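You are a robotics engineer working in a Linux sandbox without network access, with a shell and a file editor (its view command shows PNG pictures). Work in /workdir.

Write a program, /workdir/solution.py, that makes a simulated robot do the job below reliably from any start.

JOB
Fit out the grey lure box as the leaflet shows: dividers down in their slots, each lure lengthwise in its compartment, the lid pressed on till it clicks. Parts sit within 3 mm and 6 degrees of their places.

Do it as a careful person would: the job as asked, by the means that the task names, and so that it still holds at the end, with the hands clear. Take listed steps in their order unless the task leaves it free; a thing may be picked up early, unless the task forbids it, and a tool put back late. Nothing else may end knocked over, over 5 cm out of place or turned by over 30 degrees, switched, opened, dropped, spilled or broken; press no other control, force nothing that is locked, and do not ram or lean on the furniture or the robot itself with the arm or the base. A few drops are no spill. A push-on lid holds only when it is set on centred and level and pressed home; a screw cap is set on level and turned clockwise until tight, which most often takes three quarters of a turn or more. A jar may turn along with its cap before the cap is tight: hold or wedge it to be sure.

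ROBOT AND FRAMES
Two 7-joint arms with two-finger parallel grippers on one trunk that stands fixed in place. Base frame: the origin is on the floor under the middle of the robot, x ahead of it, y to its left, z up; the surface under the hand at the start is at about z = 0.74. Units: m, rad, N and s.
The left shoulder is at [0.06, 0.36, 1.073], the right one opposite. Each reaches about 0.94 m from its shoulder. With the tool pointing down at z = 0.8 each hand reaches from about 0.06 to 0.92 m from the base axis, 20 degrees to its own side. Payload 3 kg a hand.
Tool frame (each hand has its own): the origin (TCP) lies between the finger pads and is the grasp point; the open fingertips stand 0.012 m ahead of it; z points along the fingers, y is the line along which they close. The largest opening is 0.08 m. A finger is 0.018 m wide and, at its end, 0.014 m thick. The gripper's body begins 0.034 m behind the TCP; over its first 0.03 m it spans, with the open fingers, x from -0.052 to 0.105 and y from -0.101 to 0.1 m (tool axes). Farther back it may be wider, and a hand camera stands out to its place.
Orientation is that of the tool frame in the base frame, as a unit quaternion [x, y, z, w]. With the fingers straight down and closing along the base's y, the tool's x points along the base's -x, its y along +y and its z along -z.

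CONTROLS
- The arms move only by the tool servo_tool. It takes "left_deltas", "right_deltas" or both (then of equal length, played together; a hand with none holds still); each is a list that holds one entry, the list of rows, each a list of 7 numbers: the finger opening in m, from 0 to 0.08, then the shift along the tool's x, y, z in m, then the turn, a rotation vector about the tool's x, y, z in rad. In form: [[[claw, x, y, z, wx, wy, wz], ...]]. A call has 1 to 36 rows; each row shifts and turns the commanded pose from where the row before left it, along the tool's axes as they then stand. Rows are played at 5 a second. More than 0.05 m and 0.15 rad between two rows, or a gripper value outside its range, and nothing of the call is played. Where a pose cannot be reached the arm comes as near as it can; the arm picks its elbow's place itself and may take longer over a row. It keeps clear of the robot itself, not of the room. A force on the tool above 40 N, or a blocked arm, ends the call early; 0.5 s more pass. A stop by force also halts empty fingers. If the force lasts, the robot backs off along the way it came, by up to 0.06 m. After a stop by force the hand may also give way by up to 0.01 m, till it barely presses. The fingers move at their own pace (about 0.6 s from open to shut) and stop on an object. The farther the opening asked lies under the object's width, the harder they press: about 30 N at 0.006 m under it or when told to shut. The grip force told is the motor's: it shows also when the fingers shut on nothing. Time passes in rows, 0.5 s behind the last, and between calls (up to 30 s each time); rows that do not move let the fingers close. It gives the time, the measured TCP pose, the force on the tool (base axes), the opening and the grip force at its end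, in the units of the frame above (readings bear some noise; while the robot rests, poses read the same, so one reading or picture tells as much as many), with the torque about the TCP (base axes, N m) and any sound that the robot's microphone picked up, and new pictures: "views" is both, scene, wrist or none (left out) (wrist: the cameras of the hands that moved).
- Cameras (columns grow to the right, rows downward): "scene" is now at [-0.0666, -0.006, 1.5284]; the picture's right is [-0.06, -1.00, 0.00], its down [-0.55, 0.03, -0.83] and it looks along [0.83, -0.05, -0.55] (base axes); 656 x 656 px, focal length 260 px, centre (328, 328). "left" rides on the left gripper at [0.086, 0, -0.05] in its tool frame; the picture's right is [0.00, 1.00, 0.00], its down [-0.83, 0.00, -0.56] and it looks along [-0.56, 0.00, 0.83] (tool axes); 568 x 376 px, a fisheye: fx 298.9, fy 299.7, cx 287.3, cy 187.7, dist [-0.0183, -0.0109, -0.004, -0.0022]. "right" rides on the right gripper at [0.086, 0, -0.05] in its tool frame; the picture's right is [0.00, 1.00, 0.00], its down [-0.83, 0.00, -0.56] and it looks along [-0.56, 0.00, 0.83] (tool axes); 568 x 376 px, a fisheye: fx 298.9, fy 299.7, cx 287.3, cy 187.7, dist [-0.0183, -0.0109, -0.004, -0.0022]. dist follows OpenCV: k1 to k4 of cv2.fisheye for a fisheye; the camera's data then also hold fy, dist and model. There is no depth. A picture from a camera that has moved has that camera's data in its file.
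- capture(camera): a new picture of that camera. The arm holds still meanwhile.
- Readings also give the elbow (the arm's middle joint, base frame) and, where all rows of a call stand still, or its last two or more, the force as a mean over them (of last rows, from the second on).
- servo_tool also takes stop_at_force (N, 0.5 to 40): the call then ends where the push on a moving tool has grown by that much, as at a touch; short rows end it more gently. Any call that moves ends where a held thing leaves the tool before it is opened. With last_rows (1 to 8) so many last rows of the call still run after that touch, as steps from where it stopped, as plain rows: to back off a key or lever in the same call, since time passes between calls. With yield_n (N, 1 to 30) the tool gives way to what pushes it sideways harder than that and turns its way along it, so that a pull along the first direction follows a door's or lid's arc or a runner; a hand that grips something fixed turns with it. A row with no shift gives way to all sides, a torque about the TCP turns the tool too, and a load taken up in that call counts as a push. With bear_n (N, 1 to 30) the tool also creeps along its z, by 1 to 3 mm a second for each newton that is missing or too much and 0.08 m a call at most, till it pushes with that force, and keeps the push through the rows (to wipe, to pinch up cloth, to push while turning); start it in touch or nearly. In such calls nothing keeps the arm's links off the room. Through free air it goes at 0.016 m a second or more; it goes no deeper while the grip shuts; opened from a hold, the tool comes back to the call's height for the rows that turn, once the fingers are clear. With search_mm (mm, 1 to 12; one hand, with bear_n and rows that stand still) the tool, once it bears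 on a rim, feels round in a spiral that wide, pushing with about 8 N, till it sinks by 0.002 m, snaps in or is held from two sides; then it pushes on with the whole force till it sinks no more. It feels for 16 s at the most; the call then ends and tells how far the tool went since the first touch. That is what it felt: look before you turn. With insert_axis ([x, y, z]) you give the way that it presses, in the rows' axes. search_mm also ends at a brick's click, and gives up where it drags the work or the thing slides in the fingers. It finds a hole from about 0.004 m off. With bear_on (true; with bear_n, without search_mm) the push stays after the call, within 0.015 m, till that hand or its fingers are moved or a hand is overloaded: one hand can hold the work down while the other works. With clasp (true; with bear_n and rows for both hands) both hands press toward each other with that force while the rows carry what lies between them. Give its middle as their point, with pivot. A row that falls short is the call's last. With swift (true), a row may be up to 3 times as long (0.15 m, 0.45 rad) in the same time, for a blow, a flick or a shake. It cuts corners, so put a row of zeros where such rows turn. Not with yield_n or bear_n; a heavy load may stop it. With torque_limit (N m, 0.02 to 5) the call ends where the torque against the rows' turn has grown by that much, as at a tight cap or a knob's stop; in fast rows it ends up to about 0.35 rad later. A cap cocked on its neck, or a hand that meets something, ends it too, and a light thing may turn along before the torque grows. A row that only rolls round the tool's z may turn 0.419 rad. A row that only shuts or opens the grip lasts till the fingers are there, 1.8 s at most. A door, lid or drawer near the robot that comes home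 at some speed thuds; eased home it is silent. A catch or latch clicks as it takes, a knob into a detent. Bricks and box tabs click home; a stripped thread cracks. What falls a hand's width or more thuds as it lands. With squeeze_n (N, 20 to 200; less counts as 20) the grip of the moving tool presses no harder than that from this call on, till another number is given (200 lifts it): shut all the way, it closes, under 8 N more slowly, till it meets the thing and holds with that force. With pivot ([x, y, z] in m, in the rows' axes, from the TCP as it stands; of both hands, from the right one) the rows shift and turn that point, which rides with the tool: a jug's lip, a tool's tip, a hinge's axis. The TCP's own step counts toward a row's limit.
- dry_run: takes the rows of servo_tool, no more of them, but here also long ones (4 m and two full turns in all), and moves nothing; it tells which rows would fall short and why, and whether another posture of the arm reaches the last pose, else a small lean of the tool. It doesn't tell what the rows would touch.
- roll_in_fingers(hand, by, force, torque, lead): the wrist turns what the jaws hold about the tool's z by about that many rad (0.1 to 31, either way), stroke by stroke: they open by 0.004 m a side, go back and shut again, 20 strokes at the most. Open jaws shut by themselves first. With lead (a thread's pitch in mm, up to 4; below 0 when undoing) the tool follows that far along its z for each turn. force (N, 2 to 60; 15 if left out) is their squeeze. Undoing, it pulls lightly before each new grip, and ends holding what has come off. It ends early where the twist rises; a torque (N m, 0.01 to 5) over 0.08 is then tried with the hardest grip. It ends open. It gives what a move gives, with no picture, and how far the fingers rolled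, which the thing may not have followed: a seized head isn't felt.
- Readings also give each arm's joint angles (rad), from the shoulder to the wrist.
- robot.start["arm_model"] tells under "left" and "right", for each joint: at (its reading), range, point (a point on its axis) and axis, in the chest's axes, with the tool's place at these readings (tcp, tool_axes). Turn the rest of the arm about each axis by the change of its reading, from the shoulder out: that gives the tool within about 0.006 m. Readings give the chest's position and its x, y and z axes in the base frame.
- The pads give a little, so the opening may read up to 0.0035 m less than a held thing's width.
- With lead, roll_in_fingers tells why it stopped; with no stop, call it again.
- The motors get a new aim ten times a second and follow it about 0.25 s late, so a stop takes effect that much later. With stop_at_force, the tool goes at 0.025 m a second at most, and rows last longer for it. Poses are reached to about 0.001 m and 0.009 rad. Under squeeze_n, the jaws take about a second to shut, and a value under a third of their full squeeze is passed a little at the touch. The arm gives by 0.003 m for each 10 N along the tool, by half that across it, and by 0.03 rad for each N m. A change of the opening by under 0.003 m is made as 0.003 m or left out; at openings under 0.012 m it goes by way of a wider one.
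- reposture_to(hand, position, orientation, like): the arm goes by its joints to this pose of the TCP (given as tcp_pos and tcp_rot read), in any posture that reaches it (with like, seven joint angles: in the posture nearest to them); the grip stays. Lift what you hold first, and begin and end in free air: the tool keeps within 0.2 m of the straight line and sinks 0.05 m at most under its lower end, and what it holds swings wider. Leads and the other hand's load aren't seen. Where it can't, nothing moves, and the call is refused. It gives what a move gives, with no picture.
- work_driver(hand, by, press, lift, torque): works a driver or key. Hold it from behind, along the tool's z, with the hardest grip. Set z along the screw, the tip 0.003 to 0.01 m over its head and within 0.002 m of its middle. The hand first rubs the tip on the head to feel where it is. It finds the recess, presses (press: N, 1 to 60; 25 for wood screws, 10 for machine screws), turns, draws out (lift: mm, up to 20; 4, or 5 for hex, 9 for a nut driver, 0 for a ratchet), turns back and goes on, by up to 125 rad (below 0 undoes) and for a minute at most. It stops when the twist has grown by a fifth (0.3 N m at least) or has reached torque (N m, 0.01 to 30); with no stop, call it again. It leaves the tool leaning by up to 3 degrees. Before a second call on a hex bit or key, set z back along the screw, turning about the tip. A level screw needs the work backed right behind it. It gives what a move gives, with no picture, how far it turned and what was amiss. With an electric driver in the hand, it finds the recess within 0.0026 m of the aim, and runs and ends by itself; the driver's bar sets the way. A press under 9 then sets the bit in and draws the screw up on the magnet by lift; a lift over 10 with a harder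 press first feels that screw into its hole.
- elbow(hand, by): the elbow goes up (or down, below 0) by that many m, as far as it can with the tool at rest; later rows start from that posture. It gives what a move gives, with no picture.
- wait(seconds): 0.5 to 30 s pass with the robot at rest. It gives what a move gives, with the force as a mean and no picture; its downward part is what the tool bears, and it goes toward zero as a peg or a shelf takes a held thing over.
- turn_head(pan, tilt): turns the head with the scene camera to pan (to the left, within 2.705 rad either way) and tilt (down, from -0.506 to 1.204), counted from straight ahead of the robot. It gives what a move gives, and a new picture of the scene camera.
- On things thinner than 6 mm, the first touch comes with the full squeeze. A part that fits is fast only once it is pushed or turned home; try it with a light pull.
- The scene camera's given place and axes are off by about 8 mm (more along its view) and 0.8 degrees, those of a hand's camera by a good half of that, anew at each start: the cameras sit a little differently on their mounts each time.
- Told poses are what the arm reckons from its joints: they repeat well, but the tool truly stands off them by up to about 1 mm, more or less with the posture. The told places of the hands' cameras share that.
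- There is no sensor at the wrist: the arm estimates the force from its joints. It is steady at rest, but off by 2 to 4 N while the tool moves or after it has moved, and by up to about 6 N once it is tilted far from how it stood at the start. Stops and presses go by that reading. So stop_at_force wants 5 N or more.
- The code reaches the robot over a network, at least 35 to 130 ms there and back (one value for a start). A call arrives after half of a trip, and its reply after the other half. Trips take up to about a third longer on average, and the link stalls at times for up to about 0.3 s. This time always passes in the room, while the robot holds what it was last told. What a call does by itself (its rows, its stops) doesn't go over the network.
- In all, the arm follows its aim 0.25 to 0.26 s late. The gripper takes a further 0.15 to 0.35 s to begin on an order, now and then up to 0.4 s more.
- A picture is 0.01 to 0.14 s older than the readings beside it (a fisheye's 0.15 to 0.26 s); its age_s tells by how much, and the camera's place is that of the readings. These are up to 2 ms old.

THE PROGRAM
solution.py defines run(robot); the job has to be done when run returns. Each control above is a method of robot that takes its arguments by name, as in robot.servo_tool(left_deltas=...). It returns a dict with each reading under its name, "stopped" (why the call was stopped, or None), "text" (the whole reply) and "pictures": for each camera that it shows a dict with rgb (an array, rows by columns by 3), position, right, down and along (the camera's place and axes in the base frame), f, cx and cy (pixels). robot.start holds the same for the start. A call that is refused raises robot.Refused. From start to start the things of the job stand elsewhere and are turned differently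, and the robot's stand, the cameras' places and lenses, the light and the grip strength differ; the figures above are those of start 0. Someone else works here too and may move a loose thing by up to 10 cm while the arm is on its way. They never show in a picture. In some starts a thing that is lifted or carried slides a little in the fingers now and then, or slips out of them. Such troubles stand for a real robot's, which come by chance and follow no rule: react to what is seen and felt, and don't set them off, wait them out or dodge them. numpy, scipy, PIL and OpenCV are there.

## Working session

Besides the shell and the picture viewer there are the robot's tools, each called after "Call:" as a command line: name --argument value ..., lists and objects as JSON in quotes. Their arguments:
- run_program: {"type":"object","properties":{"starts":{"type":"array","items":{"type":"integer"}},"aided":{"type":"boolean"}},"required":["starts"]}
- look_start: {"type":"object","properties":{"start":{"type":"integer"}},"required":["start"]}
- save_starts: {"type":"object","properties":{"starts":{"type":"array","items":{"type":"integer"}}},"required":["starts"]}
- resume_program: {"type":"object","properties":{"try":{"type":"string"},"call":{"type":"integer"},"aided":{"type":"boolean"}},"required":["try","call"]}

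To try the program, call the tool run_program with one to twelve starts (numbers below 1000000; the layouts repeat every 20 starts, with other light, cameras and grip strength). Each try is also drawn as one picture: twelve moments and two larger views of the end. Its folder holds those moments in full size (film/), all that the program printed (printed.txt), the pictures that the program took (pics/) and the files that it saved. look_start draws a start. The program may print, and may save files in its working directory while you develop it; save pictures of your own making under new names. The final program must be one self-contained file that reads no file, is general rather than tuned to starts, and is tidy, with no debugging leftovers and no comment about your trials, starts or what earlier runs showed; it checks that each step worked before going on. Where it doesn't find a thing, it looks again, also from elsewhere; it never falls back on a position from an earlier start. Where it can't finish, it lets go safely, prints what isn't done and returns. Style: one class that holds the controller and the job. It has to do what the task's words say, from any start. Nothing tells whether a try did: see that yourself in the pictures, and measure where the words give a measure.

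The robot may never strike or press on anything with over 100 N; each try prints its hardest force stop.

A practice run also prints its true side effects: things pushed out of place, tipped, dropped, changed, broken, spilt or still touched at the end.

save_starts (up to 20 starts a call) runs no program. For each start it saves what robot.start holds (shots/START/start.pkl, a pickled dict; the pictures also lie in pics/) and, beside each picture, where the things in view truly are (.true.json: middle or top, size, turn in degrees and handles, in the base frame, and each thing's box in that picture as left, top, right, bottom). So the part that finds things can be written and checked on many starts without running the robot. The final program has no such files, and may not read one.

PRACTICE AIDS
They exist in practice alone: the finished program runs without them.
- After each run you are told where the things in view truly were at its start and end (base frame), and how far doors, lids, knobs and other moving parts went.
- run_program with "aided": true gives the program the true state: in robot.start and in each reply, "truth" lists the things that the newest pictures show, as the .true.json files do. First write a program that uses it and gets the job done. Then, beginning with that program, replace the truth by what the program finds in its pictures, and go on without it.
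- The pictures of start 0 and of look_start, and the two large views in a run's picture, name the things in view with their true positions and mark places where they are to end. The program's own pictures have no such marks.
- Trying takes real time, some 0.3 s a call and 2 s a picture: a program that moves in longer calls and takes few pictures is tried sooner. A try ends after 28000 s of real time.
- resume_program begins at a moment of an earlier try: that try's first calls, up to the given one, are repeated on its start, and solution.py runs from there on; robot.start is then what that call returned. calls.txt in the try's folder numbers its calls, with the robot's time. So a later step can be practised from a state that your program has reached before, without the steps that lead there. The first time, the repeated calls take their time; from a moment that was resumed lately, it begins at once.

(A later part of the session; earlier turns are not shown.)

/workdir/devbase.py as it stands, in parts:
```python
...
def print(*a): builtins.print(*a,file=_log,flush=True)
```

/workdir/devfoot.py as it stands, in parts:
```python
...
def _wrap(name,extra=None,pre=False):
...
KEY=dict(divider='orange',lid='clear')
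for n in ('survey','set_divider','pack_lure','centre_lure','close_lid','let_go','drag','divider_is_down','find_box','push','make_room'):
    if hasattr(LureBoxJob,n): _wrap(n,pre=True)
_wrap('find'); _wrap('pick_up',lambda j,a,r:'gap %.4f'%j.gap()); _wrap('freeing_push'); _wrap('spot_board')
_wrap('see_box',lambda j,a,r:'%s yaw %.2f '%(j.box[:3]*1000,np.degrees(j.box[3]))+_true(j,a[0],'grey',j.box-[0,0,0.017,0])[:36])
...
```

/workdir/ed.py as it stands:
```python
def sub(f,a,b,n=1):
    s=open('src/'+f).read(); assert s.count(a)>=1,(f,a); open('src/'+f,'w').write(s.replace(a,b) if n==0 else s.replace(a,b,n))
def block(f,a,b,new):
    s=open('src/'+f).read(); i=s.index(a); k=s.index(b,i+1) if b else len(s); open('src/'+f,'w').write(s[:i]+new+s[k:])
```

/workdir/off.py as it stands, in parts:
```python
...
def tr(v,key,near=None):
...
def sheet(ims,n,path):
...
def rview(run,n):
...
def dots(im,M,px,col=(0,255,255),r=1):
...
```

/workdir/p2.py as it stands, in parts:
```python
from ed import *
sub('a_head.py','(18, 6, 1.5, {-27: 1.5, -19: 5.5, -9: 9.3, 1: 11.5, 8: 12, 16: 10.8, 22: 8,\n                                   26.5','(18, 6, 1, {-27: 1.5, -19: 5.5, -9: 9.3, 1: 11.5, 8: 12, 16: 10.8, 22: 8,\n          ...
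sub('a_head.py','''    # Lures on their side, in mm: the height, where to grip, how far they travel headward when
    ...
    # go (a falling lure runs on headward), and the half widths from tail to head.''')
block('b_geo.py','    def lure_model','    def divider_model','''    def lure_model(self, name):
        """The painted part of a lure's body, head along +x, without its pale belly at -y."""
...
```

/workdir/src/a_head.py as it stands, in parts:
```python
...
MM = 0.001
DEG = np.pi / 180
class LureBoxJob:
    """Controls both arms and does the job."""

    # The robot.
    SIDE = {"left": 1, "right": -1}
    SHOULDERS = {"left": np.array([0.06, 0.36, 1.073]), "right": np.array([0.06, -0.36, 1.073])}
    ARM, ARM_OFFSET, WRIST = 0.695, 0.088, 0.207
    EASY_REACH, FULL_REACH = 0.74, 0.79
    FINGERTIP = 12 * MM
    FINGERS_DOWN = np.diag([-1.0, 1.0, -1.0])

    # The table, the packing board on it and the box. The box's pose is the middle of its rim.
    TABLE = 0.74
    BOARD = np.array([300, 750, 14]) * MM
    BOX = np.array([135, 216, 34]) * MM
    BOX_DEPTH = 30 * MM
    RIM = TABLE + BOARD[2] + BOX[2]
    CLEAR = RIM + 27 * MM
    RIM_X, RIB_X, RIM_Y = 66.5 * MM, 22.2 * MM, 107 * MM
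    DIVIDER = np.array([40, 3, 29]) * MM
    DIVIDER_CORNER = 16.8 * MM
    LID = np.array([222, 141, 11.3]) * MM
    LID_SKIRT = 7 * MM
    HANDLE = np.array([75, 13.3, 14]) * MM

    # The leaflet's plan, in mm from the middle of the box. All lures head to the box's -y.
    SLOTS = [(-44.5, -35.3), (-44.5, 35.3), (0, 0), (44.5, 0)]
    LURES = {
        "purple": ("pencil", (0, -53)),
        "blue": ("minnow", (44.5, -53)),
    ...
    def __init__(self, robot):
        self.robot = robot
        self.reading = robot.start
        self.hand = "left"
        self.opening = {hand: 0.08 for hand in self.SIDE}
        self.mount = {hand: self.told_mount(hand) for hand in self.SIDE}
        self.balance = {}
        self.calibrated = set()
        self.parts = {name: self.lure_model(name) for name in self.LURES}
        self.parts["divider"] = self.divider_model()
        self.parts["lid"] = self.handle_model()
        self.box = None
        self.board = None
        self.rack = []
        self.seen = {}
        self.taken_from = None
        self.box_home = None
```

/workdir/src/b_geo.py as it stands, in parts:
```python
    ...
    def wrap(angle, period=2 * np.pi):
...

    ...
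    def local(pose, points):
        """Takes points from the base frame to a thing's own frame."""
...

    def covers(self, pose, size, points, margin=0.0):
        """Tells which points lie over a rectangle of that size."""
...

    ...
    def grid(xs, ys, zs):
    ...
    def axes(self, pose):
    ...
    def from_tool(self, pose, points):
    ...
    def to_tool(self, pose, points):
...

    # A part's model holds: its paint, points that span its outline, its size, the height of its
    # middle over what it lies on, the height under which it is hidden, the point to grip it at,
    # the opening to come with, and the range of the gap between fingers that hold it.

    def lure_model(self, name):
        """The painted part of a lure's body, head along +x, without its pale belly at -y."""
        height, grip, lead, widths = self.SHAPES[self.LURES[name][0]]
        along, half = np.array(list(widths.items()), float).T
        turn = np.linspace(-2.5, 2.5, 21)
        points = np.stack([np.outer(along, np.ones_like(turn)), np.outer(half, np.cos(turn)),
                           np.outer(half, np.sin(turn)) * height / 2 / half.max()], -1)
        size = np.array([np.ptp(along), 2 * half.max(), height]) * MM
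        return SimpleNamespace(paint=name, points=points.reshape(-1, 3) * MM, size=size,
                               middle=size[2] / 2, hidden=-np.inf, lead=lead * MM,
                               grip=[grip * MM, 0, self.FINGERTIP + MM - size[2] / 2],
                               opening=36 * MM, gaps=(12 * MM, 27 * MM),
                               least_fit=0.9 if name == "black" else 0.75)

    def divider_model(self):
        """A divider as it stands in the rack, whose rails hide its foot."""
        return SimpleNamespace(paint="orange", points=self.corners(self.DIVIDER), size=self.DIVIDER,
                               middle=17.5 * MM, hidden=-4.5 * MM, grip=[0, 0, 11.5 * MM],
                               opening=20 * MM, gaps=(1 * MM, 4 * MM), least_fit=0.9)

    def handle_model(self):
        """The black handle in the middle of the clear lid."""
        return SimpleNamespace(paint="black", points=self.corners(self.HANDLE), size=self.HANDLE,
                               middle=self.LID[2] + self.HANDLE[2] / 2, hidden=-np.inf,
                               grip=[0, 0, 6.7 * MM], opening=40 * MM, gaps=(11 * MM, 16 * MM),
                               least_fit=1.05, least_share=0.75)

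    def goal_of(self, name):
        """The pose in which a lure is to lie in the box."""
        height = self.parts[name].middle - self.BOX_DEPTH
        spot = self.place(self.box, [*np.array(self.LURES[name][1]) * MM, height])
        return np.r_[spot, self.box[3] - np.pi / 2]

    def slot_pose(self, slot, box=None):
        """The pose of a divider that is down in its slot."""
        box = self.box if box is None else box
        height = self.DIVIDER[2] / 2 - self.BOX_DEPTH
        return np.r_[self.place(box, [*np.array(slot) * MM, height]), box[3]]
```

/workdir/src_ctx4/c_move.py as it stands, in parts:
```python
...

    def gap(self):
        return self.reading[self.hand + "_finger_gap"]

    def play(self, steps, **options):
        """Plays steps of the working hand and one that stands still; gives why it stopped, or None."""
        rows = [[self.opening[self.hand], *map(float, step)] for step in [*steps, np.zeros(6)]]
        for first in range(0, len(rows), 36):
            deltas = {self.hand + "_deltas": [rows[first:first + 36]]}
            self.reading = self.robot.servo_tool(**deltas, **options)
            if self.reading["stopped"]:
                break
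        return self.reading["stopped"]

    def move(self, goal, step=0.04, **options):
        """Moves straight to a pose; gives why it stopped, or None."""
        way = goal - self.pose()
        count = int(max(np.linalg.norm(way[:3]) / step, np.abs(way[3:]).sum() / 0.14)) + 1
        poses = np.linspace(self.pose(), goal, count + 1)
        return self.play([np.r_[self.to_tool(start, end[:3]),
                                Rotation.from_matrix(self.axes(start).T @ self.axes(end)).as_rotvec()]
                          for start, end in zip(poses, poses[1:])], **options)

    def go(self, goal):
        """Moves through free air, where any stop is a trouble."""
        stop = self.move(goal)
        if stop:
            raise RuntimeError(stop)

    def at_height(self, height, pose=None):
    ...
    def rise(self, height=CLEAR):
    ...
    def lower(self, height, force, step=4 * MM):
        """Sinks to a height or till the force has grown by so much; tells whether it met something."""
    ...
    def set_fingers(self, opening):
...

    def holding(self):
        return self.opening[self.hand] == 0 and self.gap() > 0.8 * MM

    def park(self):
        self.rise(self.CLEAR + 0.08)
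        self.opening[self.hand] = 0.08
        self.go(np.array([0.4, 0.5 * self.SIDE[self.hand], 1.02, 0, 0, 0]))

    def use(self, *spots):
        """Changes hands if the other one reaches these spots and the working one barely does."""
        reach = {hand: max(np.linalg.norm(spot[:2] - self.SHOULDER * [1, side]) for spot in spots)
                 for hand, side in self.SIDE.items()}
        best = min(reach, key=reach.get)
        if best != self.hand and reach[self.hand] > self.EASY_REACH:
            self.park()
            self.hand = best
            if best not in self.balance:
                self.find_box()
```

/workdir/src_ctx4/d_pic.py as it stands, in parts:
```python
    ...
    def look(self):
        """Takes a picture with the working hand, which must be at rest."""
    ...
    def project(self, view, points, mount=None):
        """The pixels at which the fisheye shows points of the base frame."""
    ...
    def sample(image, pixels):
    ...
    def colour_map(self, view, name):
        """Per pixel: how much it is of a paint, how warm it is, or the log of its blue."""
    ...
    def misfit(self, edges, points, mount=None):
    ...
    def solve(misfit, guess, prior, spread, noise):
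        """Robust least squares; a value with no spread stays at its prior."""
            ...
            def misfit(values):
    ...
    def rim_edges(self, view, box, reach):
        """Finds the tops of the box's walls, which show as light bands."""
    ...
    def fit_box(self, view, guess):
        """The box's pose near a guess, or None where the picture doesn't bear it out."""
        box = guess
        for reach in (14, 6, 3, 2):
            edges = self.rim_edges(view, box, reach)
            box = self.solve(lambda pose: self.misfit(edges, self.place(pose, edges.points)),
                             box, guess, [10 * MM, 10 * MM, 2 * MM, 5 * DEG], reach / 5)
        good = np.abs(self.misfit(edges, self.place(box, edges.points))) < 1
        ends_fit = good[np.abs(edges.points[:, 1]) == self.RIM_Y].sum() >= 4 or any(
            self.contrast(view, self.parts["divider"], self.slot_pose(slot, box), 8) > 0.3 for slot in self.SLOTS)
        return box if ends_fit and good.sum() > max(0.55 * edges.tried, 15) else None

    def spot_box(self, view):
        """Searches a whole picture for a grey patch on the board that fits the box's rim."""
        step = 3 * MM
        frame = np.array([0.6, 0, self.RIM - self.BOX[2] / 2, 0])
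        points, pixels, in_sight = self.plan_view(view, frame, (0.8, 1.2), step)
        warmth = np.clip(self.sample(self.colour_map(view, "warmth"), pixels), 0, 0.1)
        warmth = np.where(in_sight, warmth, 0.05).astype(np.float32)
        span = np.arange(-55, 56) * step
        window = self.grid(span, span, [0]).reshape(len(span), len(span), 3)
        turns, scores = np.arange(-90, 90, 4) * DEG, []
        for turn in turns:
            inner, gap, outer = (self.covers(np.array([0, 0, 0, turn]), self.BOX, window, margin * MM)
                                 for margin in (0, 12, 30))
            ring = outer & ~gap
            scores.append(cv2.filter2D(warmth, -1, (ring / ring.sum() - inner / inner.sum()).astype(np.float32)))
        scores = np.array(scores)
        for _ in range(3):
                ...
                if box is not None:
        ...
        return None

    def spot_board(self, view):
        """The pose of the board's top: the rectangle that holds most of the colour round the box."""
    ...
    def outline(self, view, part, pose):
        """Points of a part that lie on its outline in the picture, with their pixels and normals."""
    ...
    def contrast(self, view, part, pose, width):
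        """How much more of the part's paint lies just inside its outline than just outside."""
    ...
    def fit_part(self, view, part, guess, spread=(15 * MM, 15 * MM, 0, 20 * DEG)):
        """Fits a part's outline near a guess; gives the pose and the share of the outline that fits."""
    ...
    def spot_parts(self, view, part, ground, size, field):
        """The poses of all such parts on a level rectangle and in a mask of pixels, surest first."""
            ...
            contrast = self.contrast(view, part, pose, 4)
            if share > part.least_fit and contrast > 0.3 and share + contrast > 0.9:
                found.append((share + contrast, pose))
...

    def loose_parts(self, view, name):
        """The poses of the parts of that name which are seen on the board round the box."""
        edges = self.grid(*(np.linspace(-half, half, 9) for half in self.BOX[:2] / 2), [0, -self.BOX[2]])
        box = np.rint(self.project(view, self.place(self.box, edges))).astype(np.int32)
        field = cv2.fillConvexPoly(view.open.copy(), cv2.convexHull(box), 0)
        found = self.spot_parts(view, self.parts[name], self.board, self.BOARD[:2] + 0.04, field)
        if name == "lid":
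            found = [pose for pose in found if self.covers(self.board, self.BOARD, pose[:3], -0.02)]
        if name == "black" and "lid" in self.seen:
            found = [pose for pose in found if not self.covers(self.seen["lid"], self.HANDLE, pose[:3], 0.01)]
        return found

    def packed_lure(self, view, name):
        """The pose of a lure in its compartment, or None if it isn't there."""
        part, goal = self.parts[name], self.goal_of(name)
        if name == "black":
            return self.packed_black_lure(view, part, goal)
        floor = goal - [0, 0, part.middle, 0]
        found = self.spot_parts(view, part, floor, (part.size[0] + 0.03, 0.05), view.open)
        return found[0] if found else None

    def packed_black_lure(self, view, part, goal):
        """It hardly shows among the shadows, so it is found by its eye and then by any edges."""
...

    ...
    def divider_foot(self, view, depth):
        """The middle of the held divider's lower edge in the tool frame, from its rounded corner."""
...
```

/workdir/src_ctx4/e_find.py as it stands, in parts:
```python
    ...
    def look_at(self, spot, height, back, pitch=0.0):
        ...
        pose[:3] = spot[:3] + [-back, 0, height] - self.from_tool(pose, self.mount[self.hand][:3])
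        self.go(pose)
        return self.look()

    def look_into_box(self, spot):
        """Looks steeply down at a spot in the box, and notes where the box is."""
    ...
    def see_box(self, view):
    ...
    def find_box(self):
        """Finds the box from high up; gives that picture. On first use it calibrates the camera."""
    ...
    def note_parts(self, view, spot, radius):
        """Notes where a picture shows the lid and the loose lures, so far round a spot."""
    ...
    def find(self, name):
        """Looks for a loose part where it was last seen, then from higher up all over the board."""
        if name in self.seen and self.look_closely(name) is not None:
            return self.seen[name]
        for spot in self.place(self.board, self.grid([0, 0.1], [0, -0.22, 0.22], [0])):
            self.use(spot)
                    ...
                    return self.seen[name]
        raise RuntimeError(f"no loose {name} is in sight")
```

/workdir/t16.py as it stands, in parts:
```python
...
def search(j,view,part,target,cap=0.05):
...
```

```bash
cd /workdir && cat > p3.py <<'E'
from ed import *
block('b_geo.py',"    # A part's model holds",'    def goal_of','''    # A part's model holds: its paint, points that span its outline, its size, the height of its
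    # middle over what it lies on, the height under which it is hidden, the least share of its
    # outline and the least score that a picture must show, the point to grip it at, the opening to
    # come with, and the range of the gap between fingers that hold it.

    def lure_model(self, name):
        """The painted part of a lure's body, head along +x, without its pale belly at -y."""
        height, grip, lead, widths = self.SHAPES[self.LURES[name][0]]
        along, half = np.array(list(widths.items()), float).T
        turn = np.linspace(-2.5, 2.5, 21)
        points = np.stack([np.outer(along, np.ones_like(turn)), np.outer(half, np.cos(turn)),
                           np.outer(half, np.sin(turn)) * height / 2 / half.max()], -1)
        size = np.array([np.ptp(along), 2 * half.max(), height]) * MM
        return SimpleNamespace(
            paint=name, points=points.reshape(-1, 3) * MM, size=size, middle=size[2] / 2,
            hidden=-np.inf, least_share=0.3, least_score=0.9 if name == "black" else 0.75,
            grip=[grip * MM, 0, self.FINGERTIP + MM - size[2] / 2], opening=36 * MM,
            gaps=(12 * MM, 27 * MM), lead=lead * MM)

    def divider_model(self):
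        """A divider as it stands in the rack, whose rails hide its foot."""
        return SimpleNamespace(
            paint="orange", points=self.corners(self.DIVIDER), size=self.DIVIDER, middle=17.5 * MM,
            hidden=-4.5 * MM, least_share=0.3, least_score=0.9,
            grip=[0, 0, 11.5 * MM], opening=20 * MM, gaps=(1 * MM, 4 * MM))

    def handle_model(self):
        """The black handle in the middle of the clear lid."""
        return SimpleNamespace(
            paint="black", points=self.corners(self.HANDLE), size=self.HANDLE,
            middle=self.LID[2] + self.HANDLE[2] / 2, hidden=-np.inf, least_share=0.75,
            least_score=0.9, grip=[0, 0, 6.7 * MM], opening=40 * MM, gaps=(11 * MM, 16 * MM))

    def over_box(self, name, margin=0.0):
        """Tells whether a part was last seen in or over the box."""
        return name in self.seen and self.covers(self.box, self.BOX, self.seen[name][:3], margin)

    def on_lid(self, pose):
        return "lid" in self.seen and self.covers(self.seen["lid"], self.LID, pose[:3], -3 * MM)

''')
sub('d_pic.py','if share > part.least_fit and contrast > 0.3 and share + contrast > 0.9:','if share > part.least_share and contrast > 0.3 and share + contrast > part.least_score:')
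block('d_pic.py','        box = guess\n','    def spot_box','''        box = guess
        for reach in (14, 6, 3, 2):
            edges = self.rim_edges(view, box, reach)
            ends = np.abs(edges.points[:, 1]) == self.RIM_Y
            spread = [10 * MM, 10 * MM * ends.any(), 2 * MM, 5 * DEG]
            box = self.solve(lambda pose: self.misfit(edges, self.place(pose, edges.points)),
                             box, guess, spread, reach / 5)
        good = np.abs(self.misfit(edges, self.place(box, edges.points))) < 1
        ends_fit = good[ends].sum() >= 4 or any(
            self.contrast(view, self.parts["divider"], self.slot_pose(slot, box), 8) > 0.3
            for slot in self.SLOTS)
        return box if ends_fit and good.sum() > max(0.55 * edges.tried, 15) else None

''')
block('d_pic.py','    def loose_parts','    def packed_lure','''    def loose_parts(self, view, name):
        """The poses of the parts of that name which are seen on the board round the box."""
        part = self.parts[name]
        edges = self.grid(*(np.linspace(-half, half, 9) for half in self.BOX[:2] / 2),
                          [0, -self.BOX[2]])
        box = np.rint(self.project(view, self.place(self.box, edges))).astype(np.int32)
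        field = cv2.fillConvexPoly(view.open.copy(), cv2.convexHull(box), 0)
        found = self.spot_parts(view, part, self.board, self.BOARD[:2] + 0.04, field)
        if name == "lid":
            found = [pose for pose in found if self.covers(self.board, self.BOARD, pose[:3], -0.02)]
            if self.over_box("lid", 0.05):
                rim = self.box - [0, 0, self.LID_SKIRT / 2, 0]
                found += self.spot_parts(view, part, rim, self.BOX[:2], view.open)
        if name == "black" and "lid" in self.seen:
            found = [pose for pose in found
                     if not self.covers(self.seen["lid"], self.HANDLE, pose[:3], 0.01)]
        if name in self.LURES:
            found = [self.fit_part(view, part, pose + [0, 0, self.LID[2], 0])[0]
                     if self.on_lid(pose) else pose for pose in found]
        return found

''')
sub('d_pic.py','''    def packed_black_lure(''','''    def is_belly_up(self, view, name, pose):
        """Tells whether a lure shows its pale belly on top."""
        size = self.parts[name].size
        top = self.grid(np.linspace(-0.1, 0.2, 7) * size[0], np.arange(-3, 4) * MM, [size[2] / 2])
        pixels = self.project(view, self.place(pose, top))[None]
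        return name != "black" and self.sample(self.colour_map(view, name), pixels).mean() < 0.4

    def packed_black_lure(''')

block('c_move.py','    def gap(self)','    def play','''    def gap(self):
        return self.reading[self.hand + "_finger_gap"]

    def holding(self):
        return self.opening[self.hand] == 0 and self.gap() > 0.8 * MM

    def stretch(self, hand, *spots):
        """How far the farthest of these spots lies from a shoulder, seen from above."""
        return max(np.linalg.norm(spot[:2] - self.SHOULDERS[hand][:2]) for spot in spots)

    def within_reach(self, pose):
        """The pose, drawn level towards the shoulder if the arm would else be at full stretch."""
        way = self.from_tool(pose, [0, 0, -self.WRIST]) - self.SHOULDERS[self.hand]
        reach = np.sqrt(self.ARM ** 2 - way[2] ** 2) + self.ARM_OFFSET
        return pose - np.r_[way[:2] * max(1 - reach / np.linalg.norm(way[:2]), 0), np.zeros(4)]

    def easy_yaw(self, yaw):
        """Of a yaw and its opposite, the one that the working wrist turns to more easily."""
        middle = -30 * DEG * self.SIDE[self.hand]
        return middle + self.wrap(yaw - middle, np.pi)

''')
block('c_move.py','    def move(','    def go(','''    def move(self, goal, step=0.04, **options):
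        """Moves straight to a pose; gives why it did not get there, or None."""
        way = goal - self.pose()
        count = int(max(np.linalg.norm(way[:3]) / step, np.abs(way[3:]).sum() / 0.14)) + 1
        poses = np.linspace(self.pose(), goal, count + 1)
        turns = Rotation.from_matrix([self.axes(pose) for pose in poses])
        shifts = [self.to_tool(start, end[:3]) for start, end in zip(poses, poses[1:])]
        stop = self.play(np.c_[shifts, (turns[:-1].inv() * turns[1:]).as_rotvec()], **options)
        miss = np.abs(goal - self.pose())
        if not stop and (miss[:3].max() > 10 * MM or miss[3:].max() > 4 * DEG):
            return "the arm fell short"
        return stop

''')
block('c_move.py','''    def holding(self):
        return self.opening[self.hand] == 0 and self.gap() > 0.8 * MM

    def park''',None,'''    def park(self):
        """Lifts the empty working hand and takes it to its own side, out of the other's way."""
        place = [0.4, 0.5 * self.SIDE[self.hand], 1.02]
        stop = self.move(self.at_height(max(self.pose()[2], self.CLEAR + 0.08)))
        self.opening[self.hand] = 0.08
        if stop or self.move(np.r_[place, 0, 0, 0]):
            self.reading = self.robot.reposture_to(hand=self.hand, position=place,
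                                                   orientation=[0, 1, 0, 0])
            self.go(np.r_[place, 0, 0, 0])

    def use(self, *spots):
        """Changes hands if the working one barely reaches these spots and the other does better."""
        best = min(self.SIDE, key=lambda hand: self.stretch(hand, *spots))
        if best != self.hand and self.stretch(self.hand, *spots) > self.EASY_REACH:
            self.park()
            self.hand = best
            if best not in self.calibrated:
                self.find_box()

''')
sub('e_find.py','        self.go(pose)\n','        self.go(self.within_reach(pose))\n')
sub('e_find.py','''        raise RuntimeError(f"no loose {name} is in sight")''','''        self.seen[name] = self.box.copy()
        raise RuntimeError(f"no loose {name} is in sight")''')
sub('e_find.py','''        """Looks for a loose part where it was last seen, then from higher up all over the board."""''','''        """Looks for a loose part where it was last seen, then from higher up all over the board.

        A part that is nowhere on the board is next looked for at the box.
        """''')
E
python3 p3.py
cat > src/f_hand.py <<'E'

    # ------------------------------------------------------------------ handling parts

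    def grasp_pose(self, part, pose):
        """The hand's pose that grips a part across its length."""
        return np.r_[self.place(pose, part.grip), self.easy_yaw(pose[3]), 0, 0]

    def pick_up(self, name, pose):
        """Steers the hand over a part and grips it; gives the part's pose as it was last seen."""
        part = self.parts[name]
        self.opening[self.hand] = part.opening
        grasp = self.grasp_pose(part, pose)
        for _ in range(4):
            if not self.clears_leaflet(grasp):
                raise RuntimeError(f"the {name} lies too near the leaflet")
            self.go(self.at_height(max(grasp[2] + 0.05, self.CLEAR), grasp))
            view = self.look()
            pose, share = self.fit_part(view, part, pose)
            if share < 0.3 or self.contrast(view, part, pose, 4) < 0.25:
                raise RuntimeError(f"the {name} is not where it was last seen")
            grasp = self.grasp_pose(part, pose)
            off = np.abs(grasp - view.pose)
            if np.hypot(*off[:2]) < 3 * MM and off[3] < 3 * DEG:
                break
        else:
            raise RuntimeError(f"the hand does not get over the {name}")
        if self.move(grasp, 15 * MM, stop_at_force=8):
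            if name == "divider" or self.pose()[2] > grasp[2] + self.LID[2] + 2 * MM:
                raise RuntimeError(f"the fingers met something on their way to the {name}")
            self.go(self.at_height(self.pose()[2] + 2 * MM))
            pose[2] += self.pose()[2] - grasp[2]
        self.set_fingers(0)
        self.taken_from = self.pose()
        if not part.gaps[0] < self.gap() < part.gaps[1]:
            raise RuntimeError(f"the fingers missed the {name}")
        return pose

    def seat_in_hand(self, view, part, expected, slides=(0,)):
        """Fits a held part, which may have slid so far along the fingers' x.

        Its seat is its middle in the tool frame and its yaw against the hand's.
        """
        fits = []
        for slide in slides:
            guess = self.from_tool(view.pose, expected[:3] + [slide, 0, 0])
            pose, share = self.fit_part(view, part, np.r_[guess, view.pose[3] + expected[3]])
            fits.append((share + self.contrast(view, part, pose, 4) - 6 * abs(slide), pose))
        pose = max(fits, key=lambda fit: fit[0])[1]
        return np.r_[self.to_tool(view.pose, pose[:3]), expected[3]]

    def carry(self, name, goal):
        """Moves a held part; if it gets lost, it is next looked for under the hand."""
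        stop = self.move(goal)
        if not self.holding():
            self.seen[name] = np.r_[self.pose()[:2], self.seen[name][2:]]
            raise RuntimeError(f"the {name} left the fingers")
        if stop:
            raise RuntimeError(stop)

    def release(self):
        self.set_fingers(self.gap() + 12 * MM)
        self.taken_from = None

    def withdraw(self):
        """Sets whatever the hand holds down where it was taken, and parks the hand."""
        if self.holding() and self.taken_from is not None:
            if np.linalg.norm((self.pose() - self.taken_from)[:3]) > 5 * MM:
                height = max(self.pose()[2], self.taken_from[2] + 0.05)
                for pose in (self.pose(), self.taken_from, self.taken_from):
                    self.move(self.at_height(height, pose))
                self.lower(self.taken_from[2], 8)
            self.release()
        self.taken_from = None
        self.park()

    def way_to_compartment(self, name, yaw):
        """Poses to carry a lure through so that it passes over no other lure's compartment."""
        x, y = np.array(self.LURES[name][1]) * MM
        near, far, end = -0.09, 0.11, (self.BOX[1] + self.parts[name].size[0]) / 2 + 0.01

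        def over(*spot):
            place = self.place(self.box, [*spot, 0])
            return self.within_reach(np.r_[place[:2], self.CLEAR, yaw, 0, 0])

        def cost(way):
            spots = self.local(self.box, np.array([self.pose(), *way])[:, :3])
            points = np.linspace(spots[:-1], spots[1:], 30)
            over_box = self.covers(np.zeros(4), self.BOX + [0.02, 2 * end - 0.01 - self.BOX[1], 0],
                                   points).mean(0)
            at_edge = (points[..., 0] < near + 0.02).mean(0)
            lengths = np.linalg.norm(np.diff(spots, axis=0), axis=1)
            return lengths @ (1 + 50 * over_box + 3 * at_edge) + 0.01 * len(way)

        entry = over(far, y) if x > 0 else over(near, y) if y == 0 else over(x, np.sign(y) * end)
        corners = [over(side, way * end) for side in (near, far) for way in (1, -1)]
        ways = [[entry]] + [[one, entry] for one in corners]
        ways += [[one, other, entry] for one in corners for other in corners]
        return [*min(ways, key=cost), over(x, y)]

    # ------------------------------------------------------------------ pushing lures about

    def drag(self, name, pose, goal):
        """Slides a lure in the box under the shut fingertips; tells whether they felt it lying."""
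        way = (goal - pose)[:3] * [1, 1, 0]
        start = pose[:3] + way * min(0.5, 5 * MM / max(np.linalg.norm(way), 1e-6))
        way = self.place(goal, self.local(pose, start)) - start
        turn = self.wrap(goal[3] - pose[3])
        top = pose[2] + self.parts[name].size[2] / 2 + self.FINGERTIP
        self.opening[self.hand] = 0.0
        for height in (self.CLEAR + 0.02, self.CLEAR):
            self.go(np.r_[start[:2], height, self.box[3] - turn / 2, 0, 0])
        touched = self.lower(top - 5 * MM, 5, 3 * MM)
        leaning = self.pose()[2] > top + 8 * MM
        if touched and not leaning:
            self.move(self.pose() - [0, 0, 1.2 * MM, 0, 0, 0])
            self.move(self.pose() + np.r_[way[:2], 0, turn, 0, 0], 3 * MM, stop_at_force=15)
        self.rise(self.CLEAR + 0.02)
        if leaning:
            self.sweep(name)
        return touched and not leaning

    def roll_over(self, name):
        """Strokes across a compartment, which lays a lure that is belly up on its side."""
        goal = self.goal_of(name)
        return self.drag(name, np.r_[self.place(goal, [0, 10 * MM, 0]), goal[3]], goal)

    def sweep(self, name):
        """Pushes in from both ends of a compartment whatever stands out over the rim."""
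        goal = self.at_height(self.box[2] + 2.5 * MM, self.goal_of(name))
        for end in (-1, 1):
            contact = self.place(goal, [end * (self.parts[name].size[0] / 2 + 0.05), 0, 0])
            way = self.place(goal, [-end * 0.062, 0, 0]) - goal[:3]
            self.push(contact, way, 3 * MM)

    def push_pose(self, contact, way, opening):
        """Where a push begins: with the sides of both fingers, or with the back of shut ones."""
        ahead = way / np.linalg.norm(way)
        heading = np.arctan2(way[1], way[0])
        backs = opening == 0 and abs(ahead[1]) > abs(ahead[0])
        yaw = self.easy_yaw(heading + backs * np.pi / 2)
        return np.r_[contact - ahead * (13 + 6 * backs) * MM + [0, 0, self.FINGERTIP], yaw, 0, 0]

    def push(self, contact, way, opening):
        """Pushes along a level way a thing that the fingertips will touch at a point."""
        ahead = np.r_[way / np.linalg.norm(way), 0, 0, 0]
        start = self.push_pose(contact, way, opening)
        self.opening[self.hand] = opening
        for height in (self.CLEAR + 0.02, self.CLEAR):
            self.go(self.at_height(height, start))
        if self.lower(start[2], 6, 15 * MM):
            raise RuntimeError("the fingers met something before a push")
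        self.move(self.pose() + ahead * (np.linalg.norm(way) + 4 * MM), 5 * MM, stop_at_force=15)
        self.go(self.pose() - ahead * 3 * MM)
        self.rise(self.CLEAR + 0.02)

    def clears_leaflet(self, pose, margin=0.0):
        """Tells whether the gripper keeps off the leaflet, which leans back from behind the board."""
        body = self.from_tool(pose, self.grid([-0.052, 0.105], [-0.101, 0.101], [0]))
        return self.local(self.board, body)[:, 0].max() < self.BOARD[0] / 2 + 0.04 - margin

    def blocked(self, name, points, margin=0.0):
        """Counts the points that lie over something which stands round a lure."""
        sizes = {other: part.size for other, part in self.parts.items()}
        if not self.on_lid(self.seen[name]):
            sizes["lid"] = self.LID
        things = [(self.box, self.BOX)] + [(pose, self.RACK_PLACE) for pose in self.rack]
        things += [(pose, sizes[other]) for other, pose in self.seen.items()
                   if other not in (name, "divider")]
        return sum(self.covers(pose, size, points, margin).sum() for pose, size in things)

    def has_room(self, name, pose, margin=0.0):
        """Tells whether a hand could grip a lure in that pose and take it to its compartment."""
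        part = self.parts[name]
        grasp = self.grasp_pose(part, pose)
        tips, shanks = (
            self.from_tool(grasp, self.grid([-0.01, 0, 0.01], np.linspace(-half, half, 9), [0]))
            for half in part.opening / 2 + np.array([15, 27]) * MM)
        stretch = min(self.stretch(hand, grasp, self.goal_of(name)) for hand in self.SIDE)
        return (stretch < self.FULL_REACH - margin and self.clears_leaflet(grasp, margin)
                and not self.covers(self.box, self.BOX, shanks, margin).any()
                and not self.blocked(name, tips, margin))

    def freeing_pushes(self, name, pose):
        """Pushes that bring a lure to where there is room for the hand, each with its cost."""
        part = self.parts[name]
        body = self.place(pose, part.points[::7] * 0.8)
        for ahead in np.array([[0, 1, 0], [0, -1, 0], [1, 0, 0], [-1, 0, 0]]):
            opening = part.size[0] / 4 * abs(ahead[1])
            contact = -ahead * part.size / 2 + [0, 0, 2 * MM - part.middle]
            heading = self.place(pose, ahead) - pose[:3]
            start = self.push_pose(self.place(pose, contact), heading, opening)
            fingers = self.grid([-0.011, 0, 0.011], np.linspace(-1, 1, 7) * (opening / 2 + 0.018), [0])
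            if self.blocked(name, self.from_tool(start, fingers)) or not self.clears_leaflet(start):
                continue
            for length in np.arange(8, 140, 3) * MM:
                way = heading * length
                if (not self.covers(self.board, self.BOARD, pose[:3] + way, -0.015)
                        or self.blocked(name, body + way) > self.blocked(name, body)):
                    break
                for margin in (10 * MM, 4 * MM):
                    if self.has_room(name, pose + np.r_[way, 0], margin):
                        # A lure that is pushed by its end swings round, so it goes in short pushes.
                        share = min(1, 0.04 / length) if ahead[0] else 1
                        yield (length * (1 + 2 * abs(ahead[0])) - 2 * margin,
                               self.place(pose, contact), way * share, opening)
                        break

    def make_room(self, name, pose):
        """Pushes a lure clear, or else the box a little away from it; tells whether it could."""
        self.use(pose)
        cost, *push = min(self.freeing_pushes(name, pose), key=lambda push: push[0], default=[np.inf])
        beyond = self.local(self.box, pose[:3])[:2]
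        clearance = np.abs(beyond) - self.BOX[:2] / 2
        if cost > 0.1 and clearance.max() < 45 * MM:
            outward = np.eye(3)[clearance.argmax()] * np.sign(beyond[clearance.argmax()])
            length = min(50 * MM - clearance.max(), 30 * MM)
            way = self.box[:3] - self.place(self.box, outward * length)
            if np.linalg.norm(self.box[:3] + way - self.box_home[:3]) < 35 * MM:
                self.push(self.place(self.box, outward * self.BOX / 2 - [0, 0, 10 * MM]), way, 0.08)
                self.find_box()
                return True
        if push:
            self.push(*push)
            self.seen[name] = pose + np.r_[push[1], 0]
        return bool(push)
E
cat > src/g_job.py <<'E'

    # ------------------------------------------------------------------ the steps of the job
    # Each step tells whether it has seen its work done; if not, it is called again.

    def survey(self):
        """Moves both hands out of the way and finds the box, the board and the parts."""
        for hand in ("right", "left"):
            self.hand = hand
            self.park()
        view = self.find_box()
        self.box_home = self.box
        self.board = self.spot_board(view)
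        self.rack = self.loose_parts(view, "divider")
        self.note_parts(view, self.board, 0.5)
        return True

    def divider_is_down(self, slot):
        self.use(self.slot_pose(slot))
        view = self.look_into_box(self.slot_pose(slot) + [0, 0.045 * self.SIDE[self.hand], 0, 0])
        goal = self.slot_pose(slot)
        pose, share = self.fit_part(view, self.parts["divider"], goal, (0, 0, 10 * MM, 0))
        return share > 0.3 and abs(pose[2] - goal[2]) < 3 * MM

    def set_divider(self, slot):
        """Takes a divider from the rack, steers its foot over a slot and feels it down."""
        if slot in self.filled and self.divider_is_down(slot):
            return True
        if self.rack:
            self.seen.setdefault("divider", self.rack[0])
        divider = self.find("divider")
        self.use(divider, self.slot_pose(slot))
        divider = self.pick_up("divider", divider)
        depth = self.pose()[2] - divider[2] + self.DIVIDER[2] / 2
        height = self.RIM + depth + 10 * MM
        self.carry("divider", self.at_height(height))
        self.carry("divider", np.r_[self.slot_pose(slot)[:2], height, self.box[3], 0, 0])
        for nudge in self.grid([0, 1, -1], [0, 1, -1], [0]) * 0.8 * MM:
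            self.steer_divider(slot, nudge, depth, height - 4 * MM)
            seat = self.box[2] - self.BOX_DEPTH + depth
            self.lower(seat - 5 * MM, 6)
            if seat + 2.5 * MM < self.pose()[2] < seat + self.BOX_DEPTH - 6 * MM:
                self.lower(seat - 5 * MM, 15, 2 * MM)
            if self.pose()[2] < seat + 2.5 * MM:
                self.release()
                self.filled.add(slot)
                self.rise()
                return self.divider_is_down(slot)
            self.carry("divider", self.at_height(height))
        raise RuntimeError("the divider does not enter its slot")

    def steer_divider(self, slot, nudge, depth, height):
        """Brings the held divider's foot over a slot by what the hand's camera shows of both."""
        for _ in range(3):
            view = self.look()
            self.see_box(view)
            foot = self.divider_foot(view, depth)
            if abs(foot[0]) > 2.5 * MM:
                raise RuntimeError("the divider slid in the fingers")
            way = (self.slot_pose(slot)[:3] + nudge - self.from_tool(view.pose, foot))[:2]
            self.carry("divider", np.r_[view.pose[:2] + way, height, self.box[3], 0, 0])
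            if np.linalg.norm(way) < 1 * MM:
                return

    def look_for_packed(self, name):
        """Looks into a lure's compartment; gives the picture and the lure's pose or None."""
        self.use(self.goal_of(name))
        view = self.look_into_box(self.goal_of(name))
        return view, self.packed_lure(view, name)

    def is_packed(self, name):
        """Looks for a lure in its compartment; unless it shows, sweeps it in and feels for it."""
        if self.look_for_packed(name)[1] is not None:
            return True
        self.sweep(name)
        return self.look_for_packed(name)[1] is not None or self.roll_over(name)

    def pack_lure(self, name):
        """Takes a lure to its compartment and lets it fall from the rim: no grip fits inside."""
        part = self.parts[name]
        if self.over_box(name) and self.is_packed(name):
            return True
        lure = self.find(name)
        self.use(lure, self.goal_of(name))
        if not self.has_room(name, lure) and self.make_room(name, lure):
            return False
        lure = self.pick_up(name, lure)
        view = self.look()
        way = 1 if np.cos(lure[3] - view.pose[3]) < 0 else -1
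        gripped = np.r_[self.to_tool(view.pose, lure[:3]), np.pi * (way > 0)]
        before = self.seat_in_hand(view, part, gripped)
        self.carry(name, self.at_height(max(self.CLEAR, view.pose[2] + 0.03)))
        for pose in self.way_to_compartment(name, self.box[3] + way * np.pi / 2):
            self.carry(name, np.r_[self.from_tool(pose, [-gripped[0], 0, 0]), pose[3:]])
        view = self.look()
        self.see_box(view)
        now = self.seat_in_hand(view, part, before, np.arange(-36, 37, 12) * MM)
        held = (gripped + now - before)[:3] * [1, 0, 1]
        drop = np.r_[self.place(self.goal_of(name), [-part.lead, 0, 0])[:2],
                     self.box[2] + self.FINGERTIP + 2.5 * MM,
                     self.box[3] + way * np.pi / 2, way * 6 * DEG, 0]
        drop[:2] -= (self.axes(drop) @ held)[:2]
        self.move(drop, 5 * MM, stop_at_force=6)
        self.release()
        self.seen[name] = self.goal_of(name)
        self.rise(self.CLEAR + 0.02)
        return self.is_packed(name)

    def centre_lure(self, name):
        """Slides a packed lure to its place if it lies off it, and rolls it onto its side."""
        view, lure = self.look_for_packed(name)
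        goal = self.goal_of(name)
        if lure is not None:
            turn = self.wrap(goal[3] - lure[3], np.pi)
            if np.linalg.norm((goal - lure)[:2]) > 1.3 * MM or abs(turn) > 3 * DEG:
                self.drag(name, lure, np.r_[goal[:3], lure[3] + turn])
                return False
            if not self.is_belly_up(view, name, lure):
                return True
        self.roll_over(name)
        return False

    def close_lid(self):
        """Sets the lid on centred and level, and presses it till it clicks."""
        part = self.parts["lid"]
        handle = self.find("lid")
        self.use(handle, self.box)
        handle = self.pick_up("lid", handle)
        view = self.look()
        held = self.seat_in_hand(view, part, np.r_[self.to_tool(view.pose, handle[:3]), 0])
        turn = np.pi / 2 * np.sign(view.pose[3] - self.box[3])
        over = np.r_[self.box[:2], self.CLEAR + 0.035, self.box[3] + turn, 0, 0]
        self.carry("lid", self.at_height(over[2]))
        self.carry("lid", np.r_[self.from_tool(over, [0.045, 0, 0]), over[3:]])
        view = self.look()
        self.see_box(view)
        if np.linalg.norm((self.seat_in_hand(view, part, held) - held)[:3]) > 1.5 * MM:
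            raise RuntimeError("the lid slid in the fingers")
        shut = self.box[2] + part.middle - self.LID_SKIRT + held[2]
        over = np.r_[self.box[:2], shut + 20 * MM, self.box[3] + turn, 0, 0]
        over[:2] -= (self.axes(over) @ held[:3])[:2]
        for _ in range(2):
            self.carry("lid", over)
        self.lower(shut - 8 * MM, 6, 3 * MM)
        if self.pose()[2] > shut + 5 * MM:
            raise RuntimeError("the lid does not go over the box's rim")
        for force in (25, 35):
            if not self.clicked():
                self.lower(shut - 20 * MM, force, 2 * MM)
        if not self.clicked():
            raise RuntimeError("the lid does not click")
        self.release()
        return True

    # ------------------------------------------------------------------ the job

    def persist(self, step, *arguments):
        """Repeats a step till it is done. After a trouble it lets go and finds the box anew."""
        for _ in range(self.TRIES):
            try:
                if self.troubled:
                    self.withdraw()
                    view = self.find_box()
                    if self.board is not None:
                        self.note_parts(view, self.board, 0.5)
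                    self.troubled = False
                if step(*arguments):
                    return True
            except (RuntimeError, self.robot.Refused) as trouble:
                print("Trouble:", trouble)
                self.troubled = True
        return False

    def work_through(self, stage):
        """Does a stage's steps, then once more those that failed; gives the names of those left."""
        for _ in range(2):
            stage = {title: step for title, step in stage.items() if not self.persist(*step)}
        return list(stage)

    def run(self):
        centring = {f"centring the {name} lure": (self.centre_lure, name) for name in self.LURES}
        stages = [
            {"finding the box": (self.survey,)},
            {f"divider {number}": (self.set_divider, slot)
             for number, slot in enumerate(self.SLOTS, 1)},
            {f"the {name} lure": (self.pack_lure, name) for name in self.LURES},
            centring,
            {"the lid": (self.close_lid,)},
        ]
        undone = []
        for stage in stages:
            undone += self.work_through(stage) if set(undone) <= set(centring) else stage
        try:
            self.withdraw()
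        except (RuntimeError, self.robot.Refused) as trouble:
            undone.append(f"taking the hand clear ({trouble})")
        print("Not done: " + ", ".join(undone) if undone else "The box is fitted out.")


def run(robot):
    LureBoxJob(robot).run()
E
cat > p4.py <<'E'
from ed import *
sub('a_head.py','''        self.box_home = None
''','''        self.box_home = None
        self.filled = set()
        self.troubled = False
''')
sub('a_head.py','''    LID = np''','''    RACK_PLACE = np.array([50, 44]) * MM
    LID = np''')
sub('a_head.py','''    # The robot.
''','''    TRIES = 8

    # The robot.
''')
sub('c_move.py','''    def stretch(''','''    def clicked(self):
        return "snap" in self.reading["text"]

    def stretch(''')
E
python3 p4.py
python3 - <<'E'
s=open('/workdir/devfoot.py').read()
s=s.replace("'let_go','drag'","'withdraw','sweep','roll_over','drag'").replace(" _wrap('freeing_push');","")
s=s.replace("_wrap('find');","_wrap('is_belly_up'); _wrap('find');")
open('/workdir/devfoot.py','w').write(s)
E
./dev.sh; cat > t35.py <<'E'
from off import *
import re
bad=0;n=0
for f in sorted(glob.glob('runs/02[456]_start*/log.txt')):
    run=f.split('/')[1]; L=open(f).read().split('\n'); E=[]
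    for i,l in enumerate(L):
        m=re.search(r'seat_in_hand \(v(\d+), (\w+)',l)
        if m and 'pick_up' in L[i-1] and 'see_box' in L[i+1]:
            j,v=rview(run,int(m[1])+1); b=j.fit_box(v,j.at_height(j.RIM,j.box)); n+=1
            t=tr(v,'grey')
            if b is None: print('FAIL',run,int(m[1])+1,m[2],[round(j.contrast(v,j.parts['divider'],j.slot_pose(s),8),2) for s in j.SLOTS])
            else: E.append((b[:2]-t['centre'][:2])*1000)
    print(run,np.abs(E).max(0))
print(n)
E
python3 t35.py
```

```text
024_start0 [1.39 1.48]Traceback (most recent call last):
  File "/workdir/t35.py", line 13, in <module>
    print(run,np.abs(E).max(0))
              ~~~~~~~~~~~~~^^^
    return umr_maximum(a, axis, None, out, keepdims, initial, where)
ValueError: zero-size array to reduction operation maximum which has no identity
```

```bash
cd /workdir && sed -i 's/print(run,np.abs(E).max(0))/print(run,E and np.abs(E).max(0))/' t35.py && python3 t35.py
```

```text
024_start0 [1.39 1.48]
024_start5 []
024_start6 []
025_start1 [0.39 2.07]
025_start10 [0.27 1.56]
025_start11 [0.3  1.36]
025_start13 [0.93 1.73]
FAIL 025_start5 41 purple [np.float64(0.45), np.float32(0.01), np.float64(0.3), np.float64(0.32)]
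025_start5 [1.24 1.54]
025_start6 [1.11 1.15]
026_start11 [1.02 2.17]
FAIL 026_start12 51 black [np.float64(0.49), np.float32(0.0), np.float64(0.56), np.float64(0.33)]
FAIL 026_start12 56 black [np.float64(0.5), np.float32(0.0), np.float64(0.4), np.float64(0.27)]
FAIL 026_start12 61 black [np.float64(0.55), np.float32(0.0), np.float64(0.58), np.float64(0.33)]
026_start12 [1.03 1.65]
026_start2 [0.45 1.47]
FAIL 026_start3 58 pink [np.float32(0.0), np.float32(0.0), np.float32(0.0), np.float32(0.0)]
026_start3 [0.46 1.07]
026_start4 [0.91 2.45]
FAIL 026_start7 114 yellow [np.float32(0.01), np.float64(0.13), np.float64(0.21), np.float64(0.17)]
026_start7 [0.78 1.81]
026_start8 [0.99 1.32]
026_start9 [0.64 1.02]
126
```

```bash
cd /workdir && cat > t36.py <<'E'
from off import *
ims=[]
for run,n in (('025_start5',41),('026_start12',51),('026_start7',114),('026_start7',109)):
    j,v=rview(run,n); im=np.clip(v.rgb*1.3,0,255).astype(np.uint8); M=np.eye(3)[:2]
    guess=j.at_height(j.RIM,j.box); box=guess
    for reach in (14,6,3,2):
        e=j.rim_edges(v,box,reach); ends=np.abs(e.points[:,1])==j.RIM_Y
        box=j.solve(lambda pose: j.misfit(e,j.place(pose,e.points)),box,guess,[10*MM,10*MM*ends.any(),2*MM,5*DEG],reach/5)
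        print(run,reach,e.tried,len(e.points),ends.sum(),(box-guess)*1000,(np.abs(j.misfit(e,j.place(box,e.points)))<1).sum())
    dots(im,M,e.pixels)
    for s in j.SLOTS: dots(im,M,j.outline(v,j.parts['divider'],j.slot_pose(s))[1],(255,0,255))
    ims.append(im)
sheet(ims,2,'v/o.png')
E
python3 t36.py
```

```text
025_start5 14 32 32 0 [0.09 0.   1.29 2.49] 26
025_start5 6 30 29 0 [0.07 0.   1.24 0.89] 25
025_start5 3 30 29 0 [0.07 0.   1.19 0.77] 25
025_start5 2 30 26 0 [0.08 0.   1.16 0.62] 24
026_start12 14 40 40 10 [0.81 0.52 1.43 4.18] 23
026_start12 6 39 38 9 [0.9  1.36 1.65 0.05] 25
026_start12 3 39 37 8 [ 0.92  1.3   1.61 -1.74] 23
026_start12 2 39 30 6 [ 0.9   1.13  1.53 -2.23] 21
026_start7 14 39 39 0 [ 1.42  0.    0.75 -4.15] 26
026_start7 6 38 38 0 [ 1.32  0.    0.81 -5.17] 27
026_start7 3 38 38 0 [ 1.29  0.    0.68 -4.19] 27
026_start7 2 38 34 0 [ 1.28  0.    0.62 -3.81] 27
026_start7 14 39 38 0 [ 0.87  0.    2.2  -3.25] 24
026_start7 6 38 38 0 [ 0.78  0.    2.31 -4.57] 27
026_start7 3 38 38 0 [ 0.77  0.    2.19 -3.48] 26
026_start7 2 38 36 0 [ 0.78  0.    2.1  -2.73] 26
```

View /workdir/v/o.png

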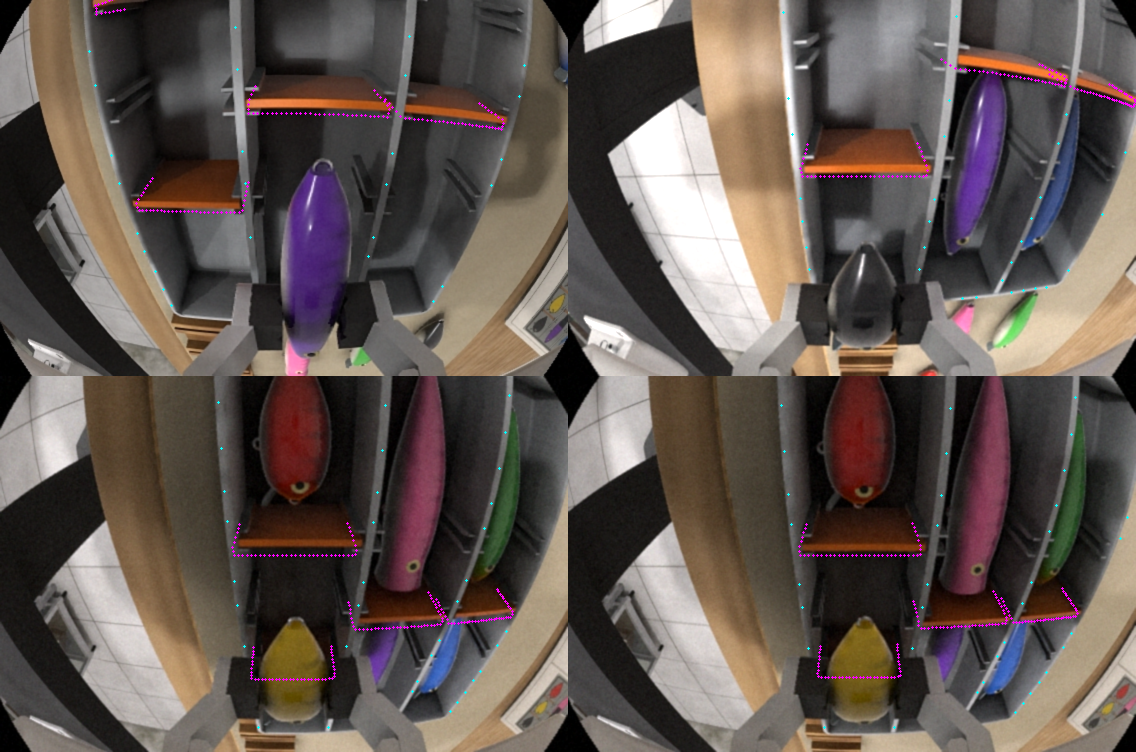

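```bash
cd /workdir && cat > p5.py <<'E'
from ed import *
block('d_pic.py','        box = guess\n','    def spot_box','''        box = guess
        for reach in (14, 6, 3, 2):
            edges = self.rim_edges(view, box, reach)
            box = self.solve(lambda pose: self.misfit(edges, self.place(pose, edges.points)),
                             box, guess, [10 * MM, 10 * MM, 2 * MM, 5 * DEG], reach / 5)
        good = np.abs(self.misfit(edges, self.place(box, edges.points))) < 1
        ends = np.abs(edges.points[:, 1]) == self.RIM_Y
        return box if good[ends].sum() >= 4 and good.sum() > max(0.55 * edges.tried, 15) else None

    def shows_dividers(self, view):
        """Tells whether a divider shows in its slot: a sign that the box has not been moved."""
        face = self.grid([-12, 0, 12], [0], [0, 5, 10]) * MM
        faces = np.array([self.place(self.slot_pose(slot), face) for slot in self.SLOTS])
        paint = self.sample(self.colour_map(view, "orange") * view.open, self.project(view, faces))
        return paint.mean(1).max() > 0.3

''')
sub('g_job.py','''        self.see_box(view)
        now =''','''        if not self.shows_dividers(view):
            self.see_box(view)
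        now =''')
sub('b_geo.py','''    def slot_pose(self, slot, box=None):''','''    def slot_pose(self, slot):''')
sub('b_geo.py','''        box = self.box if box is None else box
''','')
sub('b_geo.py','np.r_[self.place(box, [*np.array(slot) * MM, height]), box[3]]','np.r_[self.place(self.box, [*np.array(slot) * MM, height]), self.box[3]]')
E
python3 p5.py; cat > t35.py <<'E'
from off import *
import re
P=[];Q=[]
for f in sorted(glob.glob('runs/02[456]_start*/log.txt')):
    run=f.split('/')[1]; L=open(f).read().split('\n'); over=set()
    for i,l in enumerate(L):
        m=re.search(r'seat_in_hand \(v(\d+), (\w+)',l)
        if m and 'pick_up' in L[i-1] and 'see_box' in L[i+1] and 'lid' not in L[i-1]:
            j,v=rview(run,int(m[1])+1); over.add(int(m[1])+1)
            face = j.grid([-12, 0, 12], [0], [0, 5, 10]) * MM
            faces = np.array([j.place(j.slot_pose(slot), face) for slot in j.SLOTS])
            P.append(j.sample(j.colour_map(v, "orange") * v.open, j.project(v, faces)).mean(1).max())
        m=re.search(r'see_box \(v(\d+)\)',l)
        if m and int(m[1]) not in over:
            j,v=rview(run,int(m[1])); b=j.fit_box(v,j.at_height(j.RIM,j.box))
            if b is None: print('FAIL',run,m[1],L[i-1][:60],L[i+1][:60]); continue
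            e=j.rim_edges(v,b,2); good=np.abs(j.misfit(e,j.place(b,e.points)))<1
            Q.append((good.sum()/e.tried,good[np.abs(e.points[:,1])==j.RIM_Y].sum(),good.sum()))
print(np.sort(P)[:12],len(P)); print(np.sort(Q,0)[:15].T,len(Q))
E
python3 t35.py
```

```text
[0.   0.17 0.19 0.19 0.2  0.21 0.22 0.23 0.24 0.24 0.26 0.26] 118
[[ 0.68  0.69  0.7   0.71  0.72  0.72  0.73  0.73  0.73  0.73  0.73  0.74  0.74  0.74  0.75]
 [ 7.    8.    8.    9.    9.    9.    9.    9.    9.   10.   10.   10.   10.   10.   10.  ]
 [39.   40.   42.   42.   42.   42.   43.   43.   43.   43.   43.   44.   44.   44.   44.  ]] 474
```

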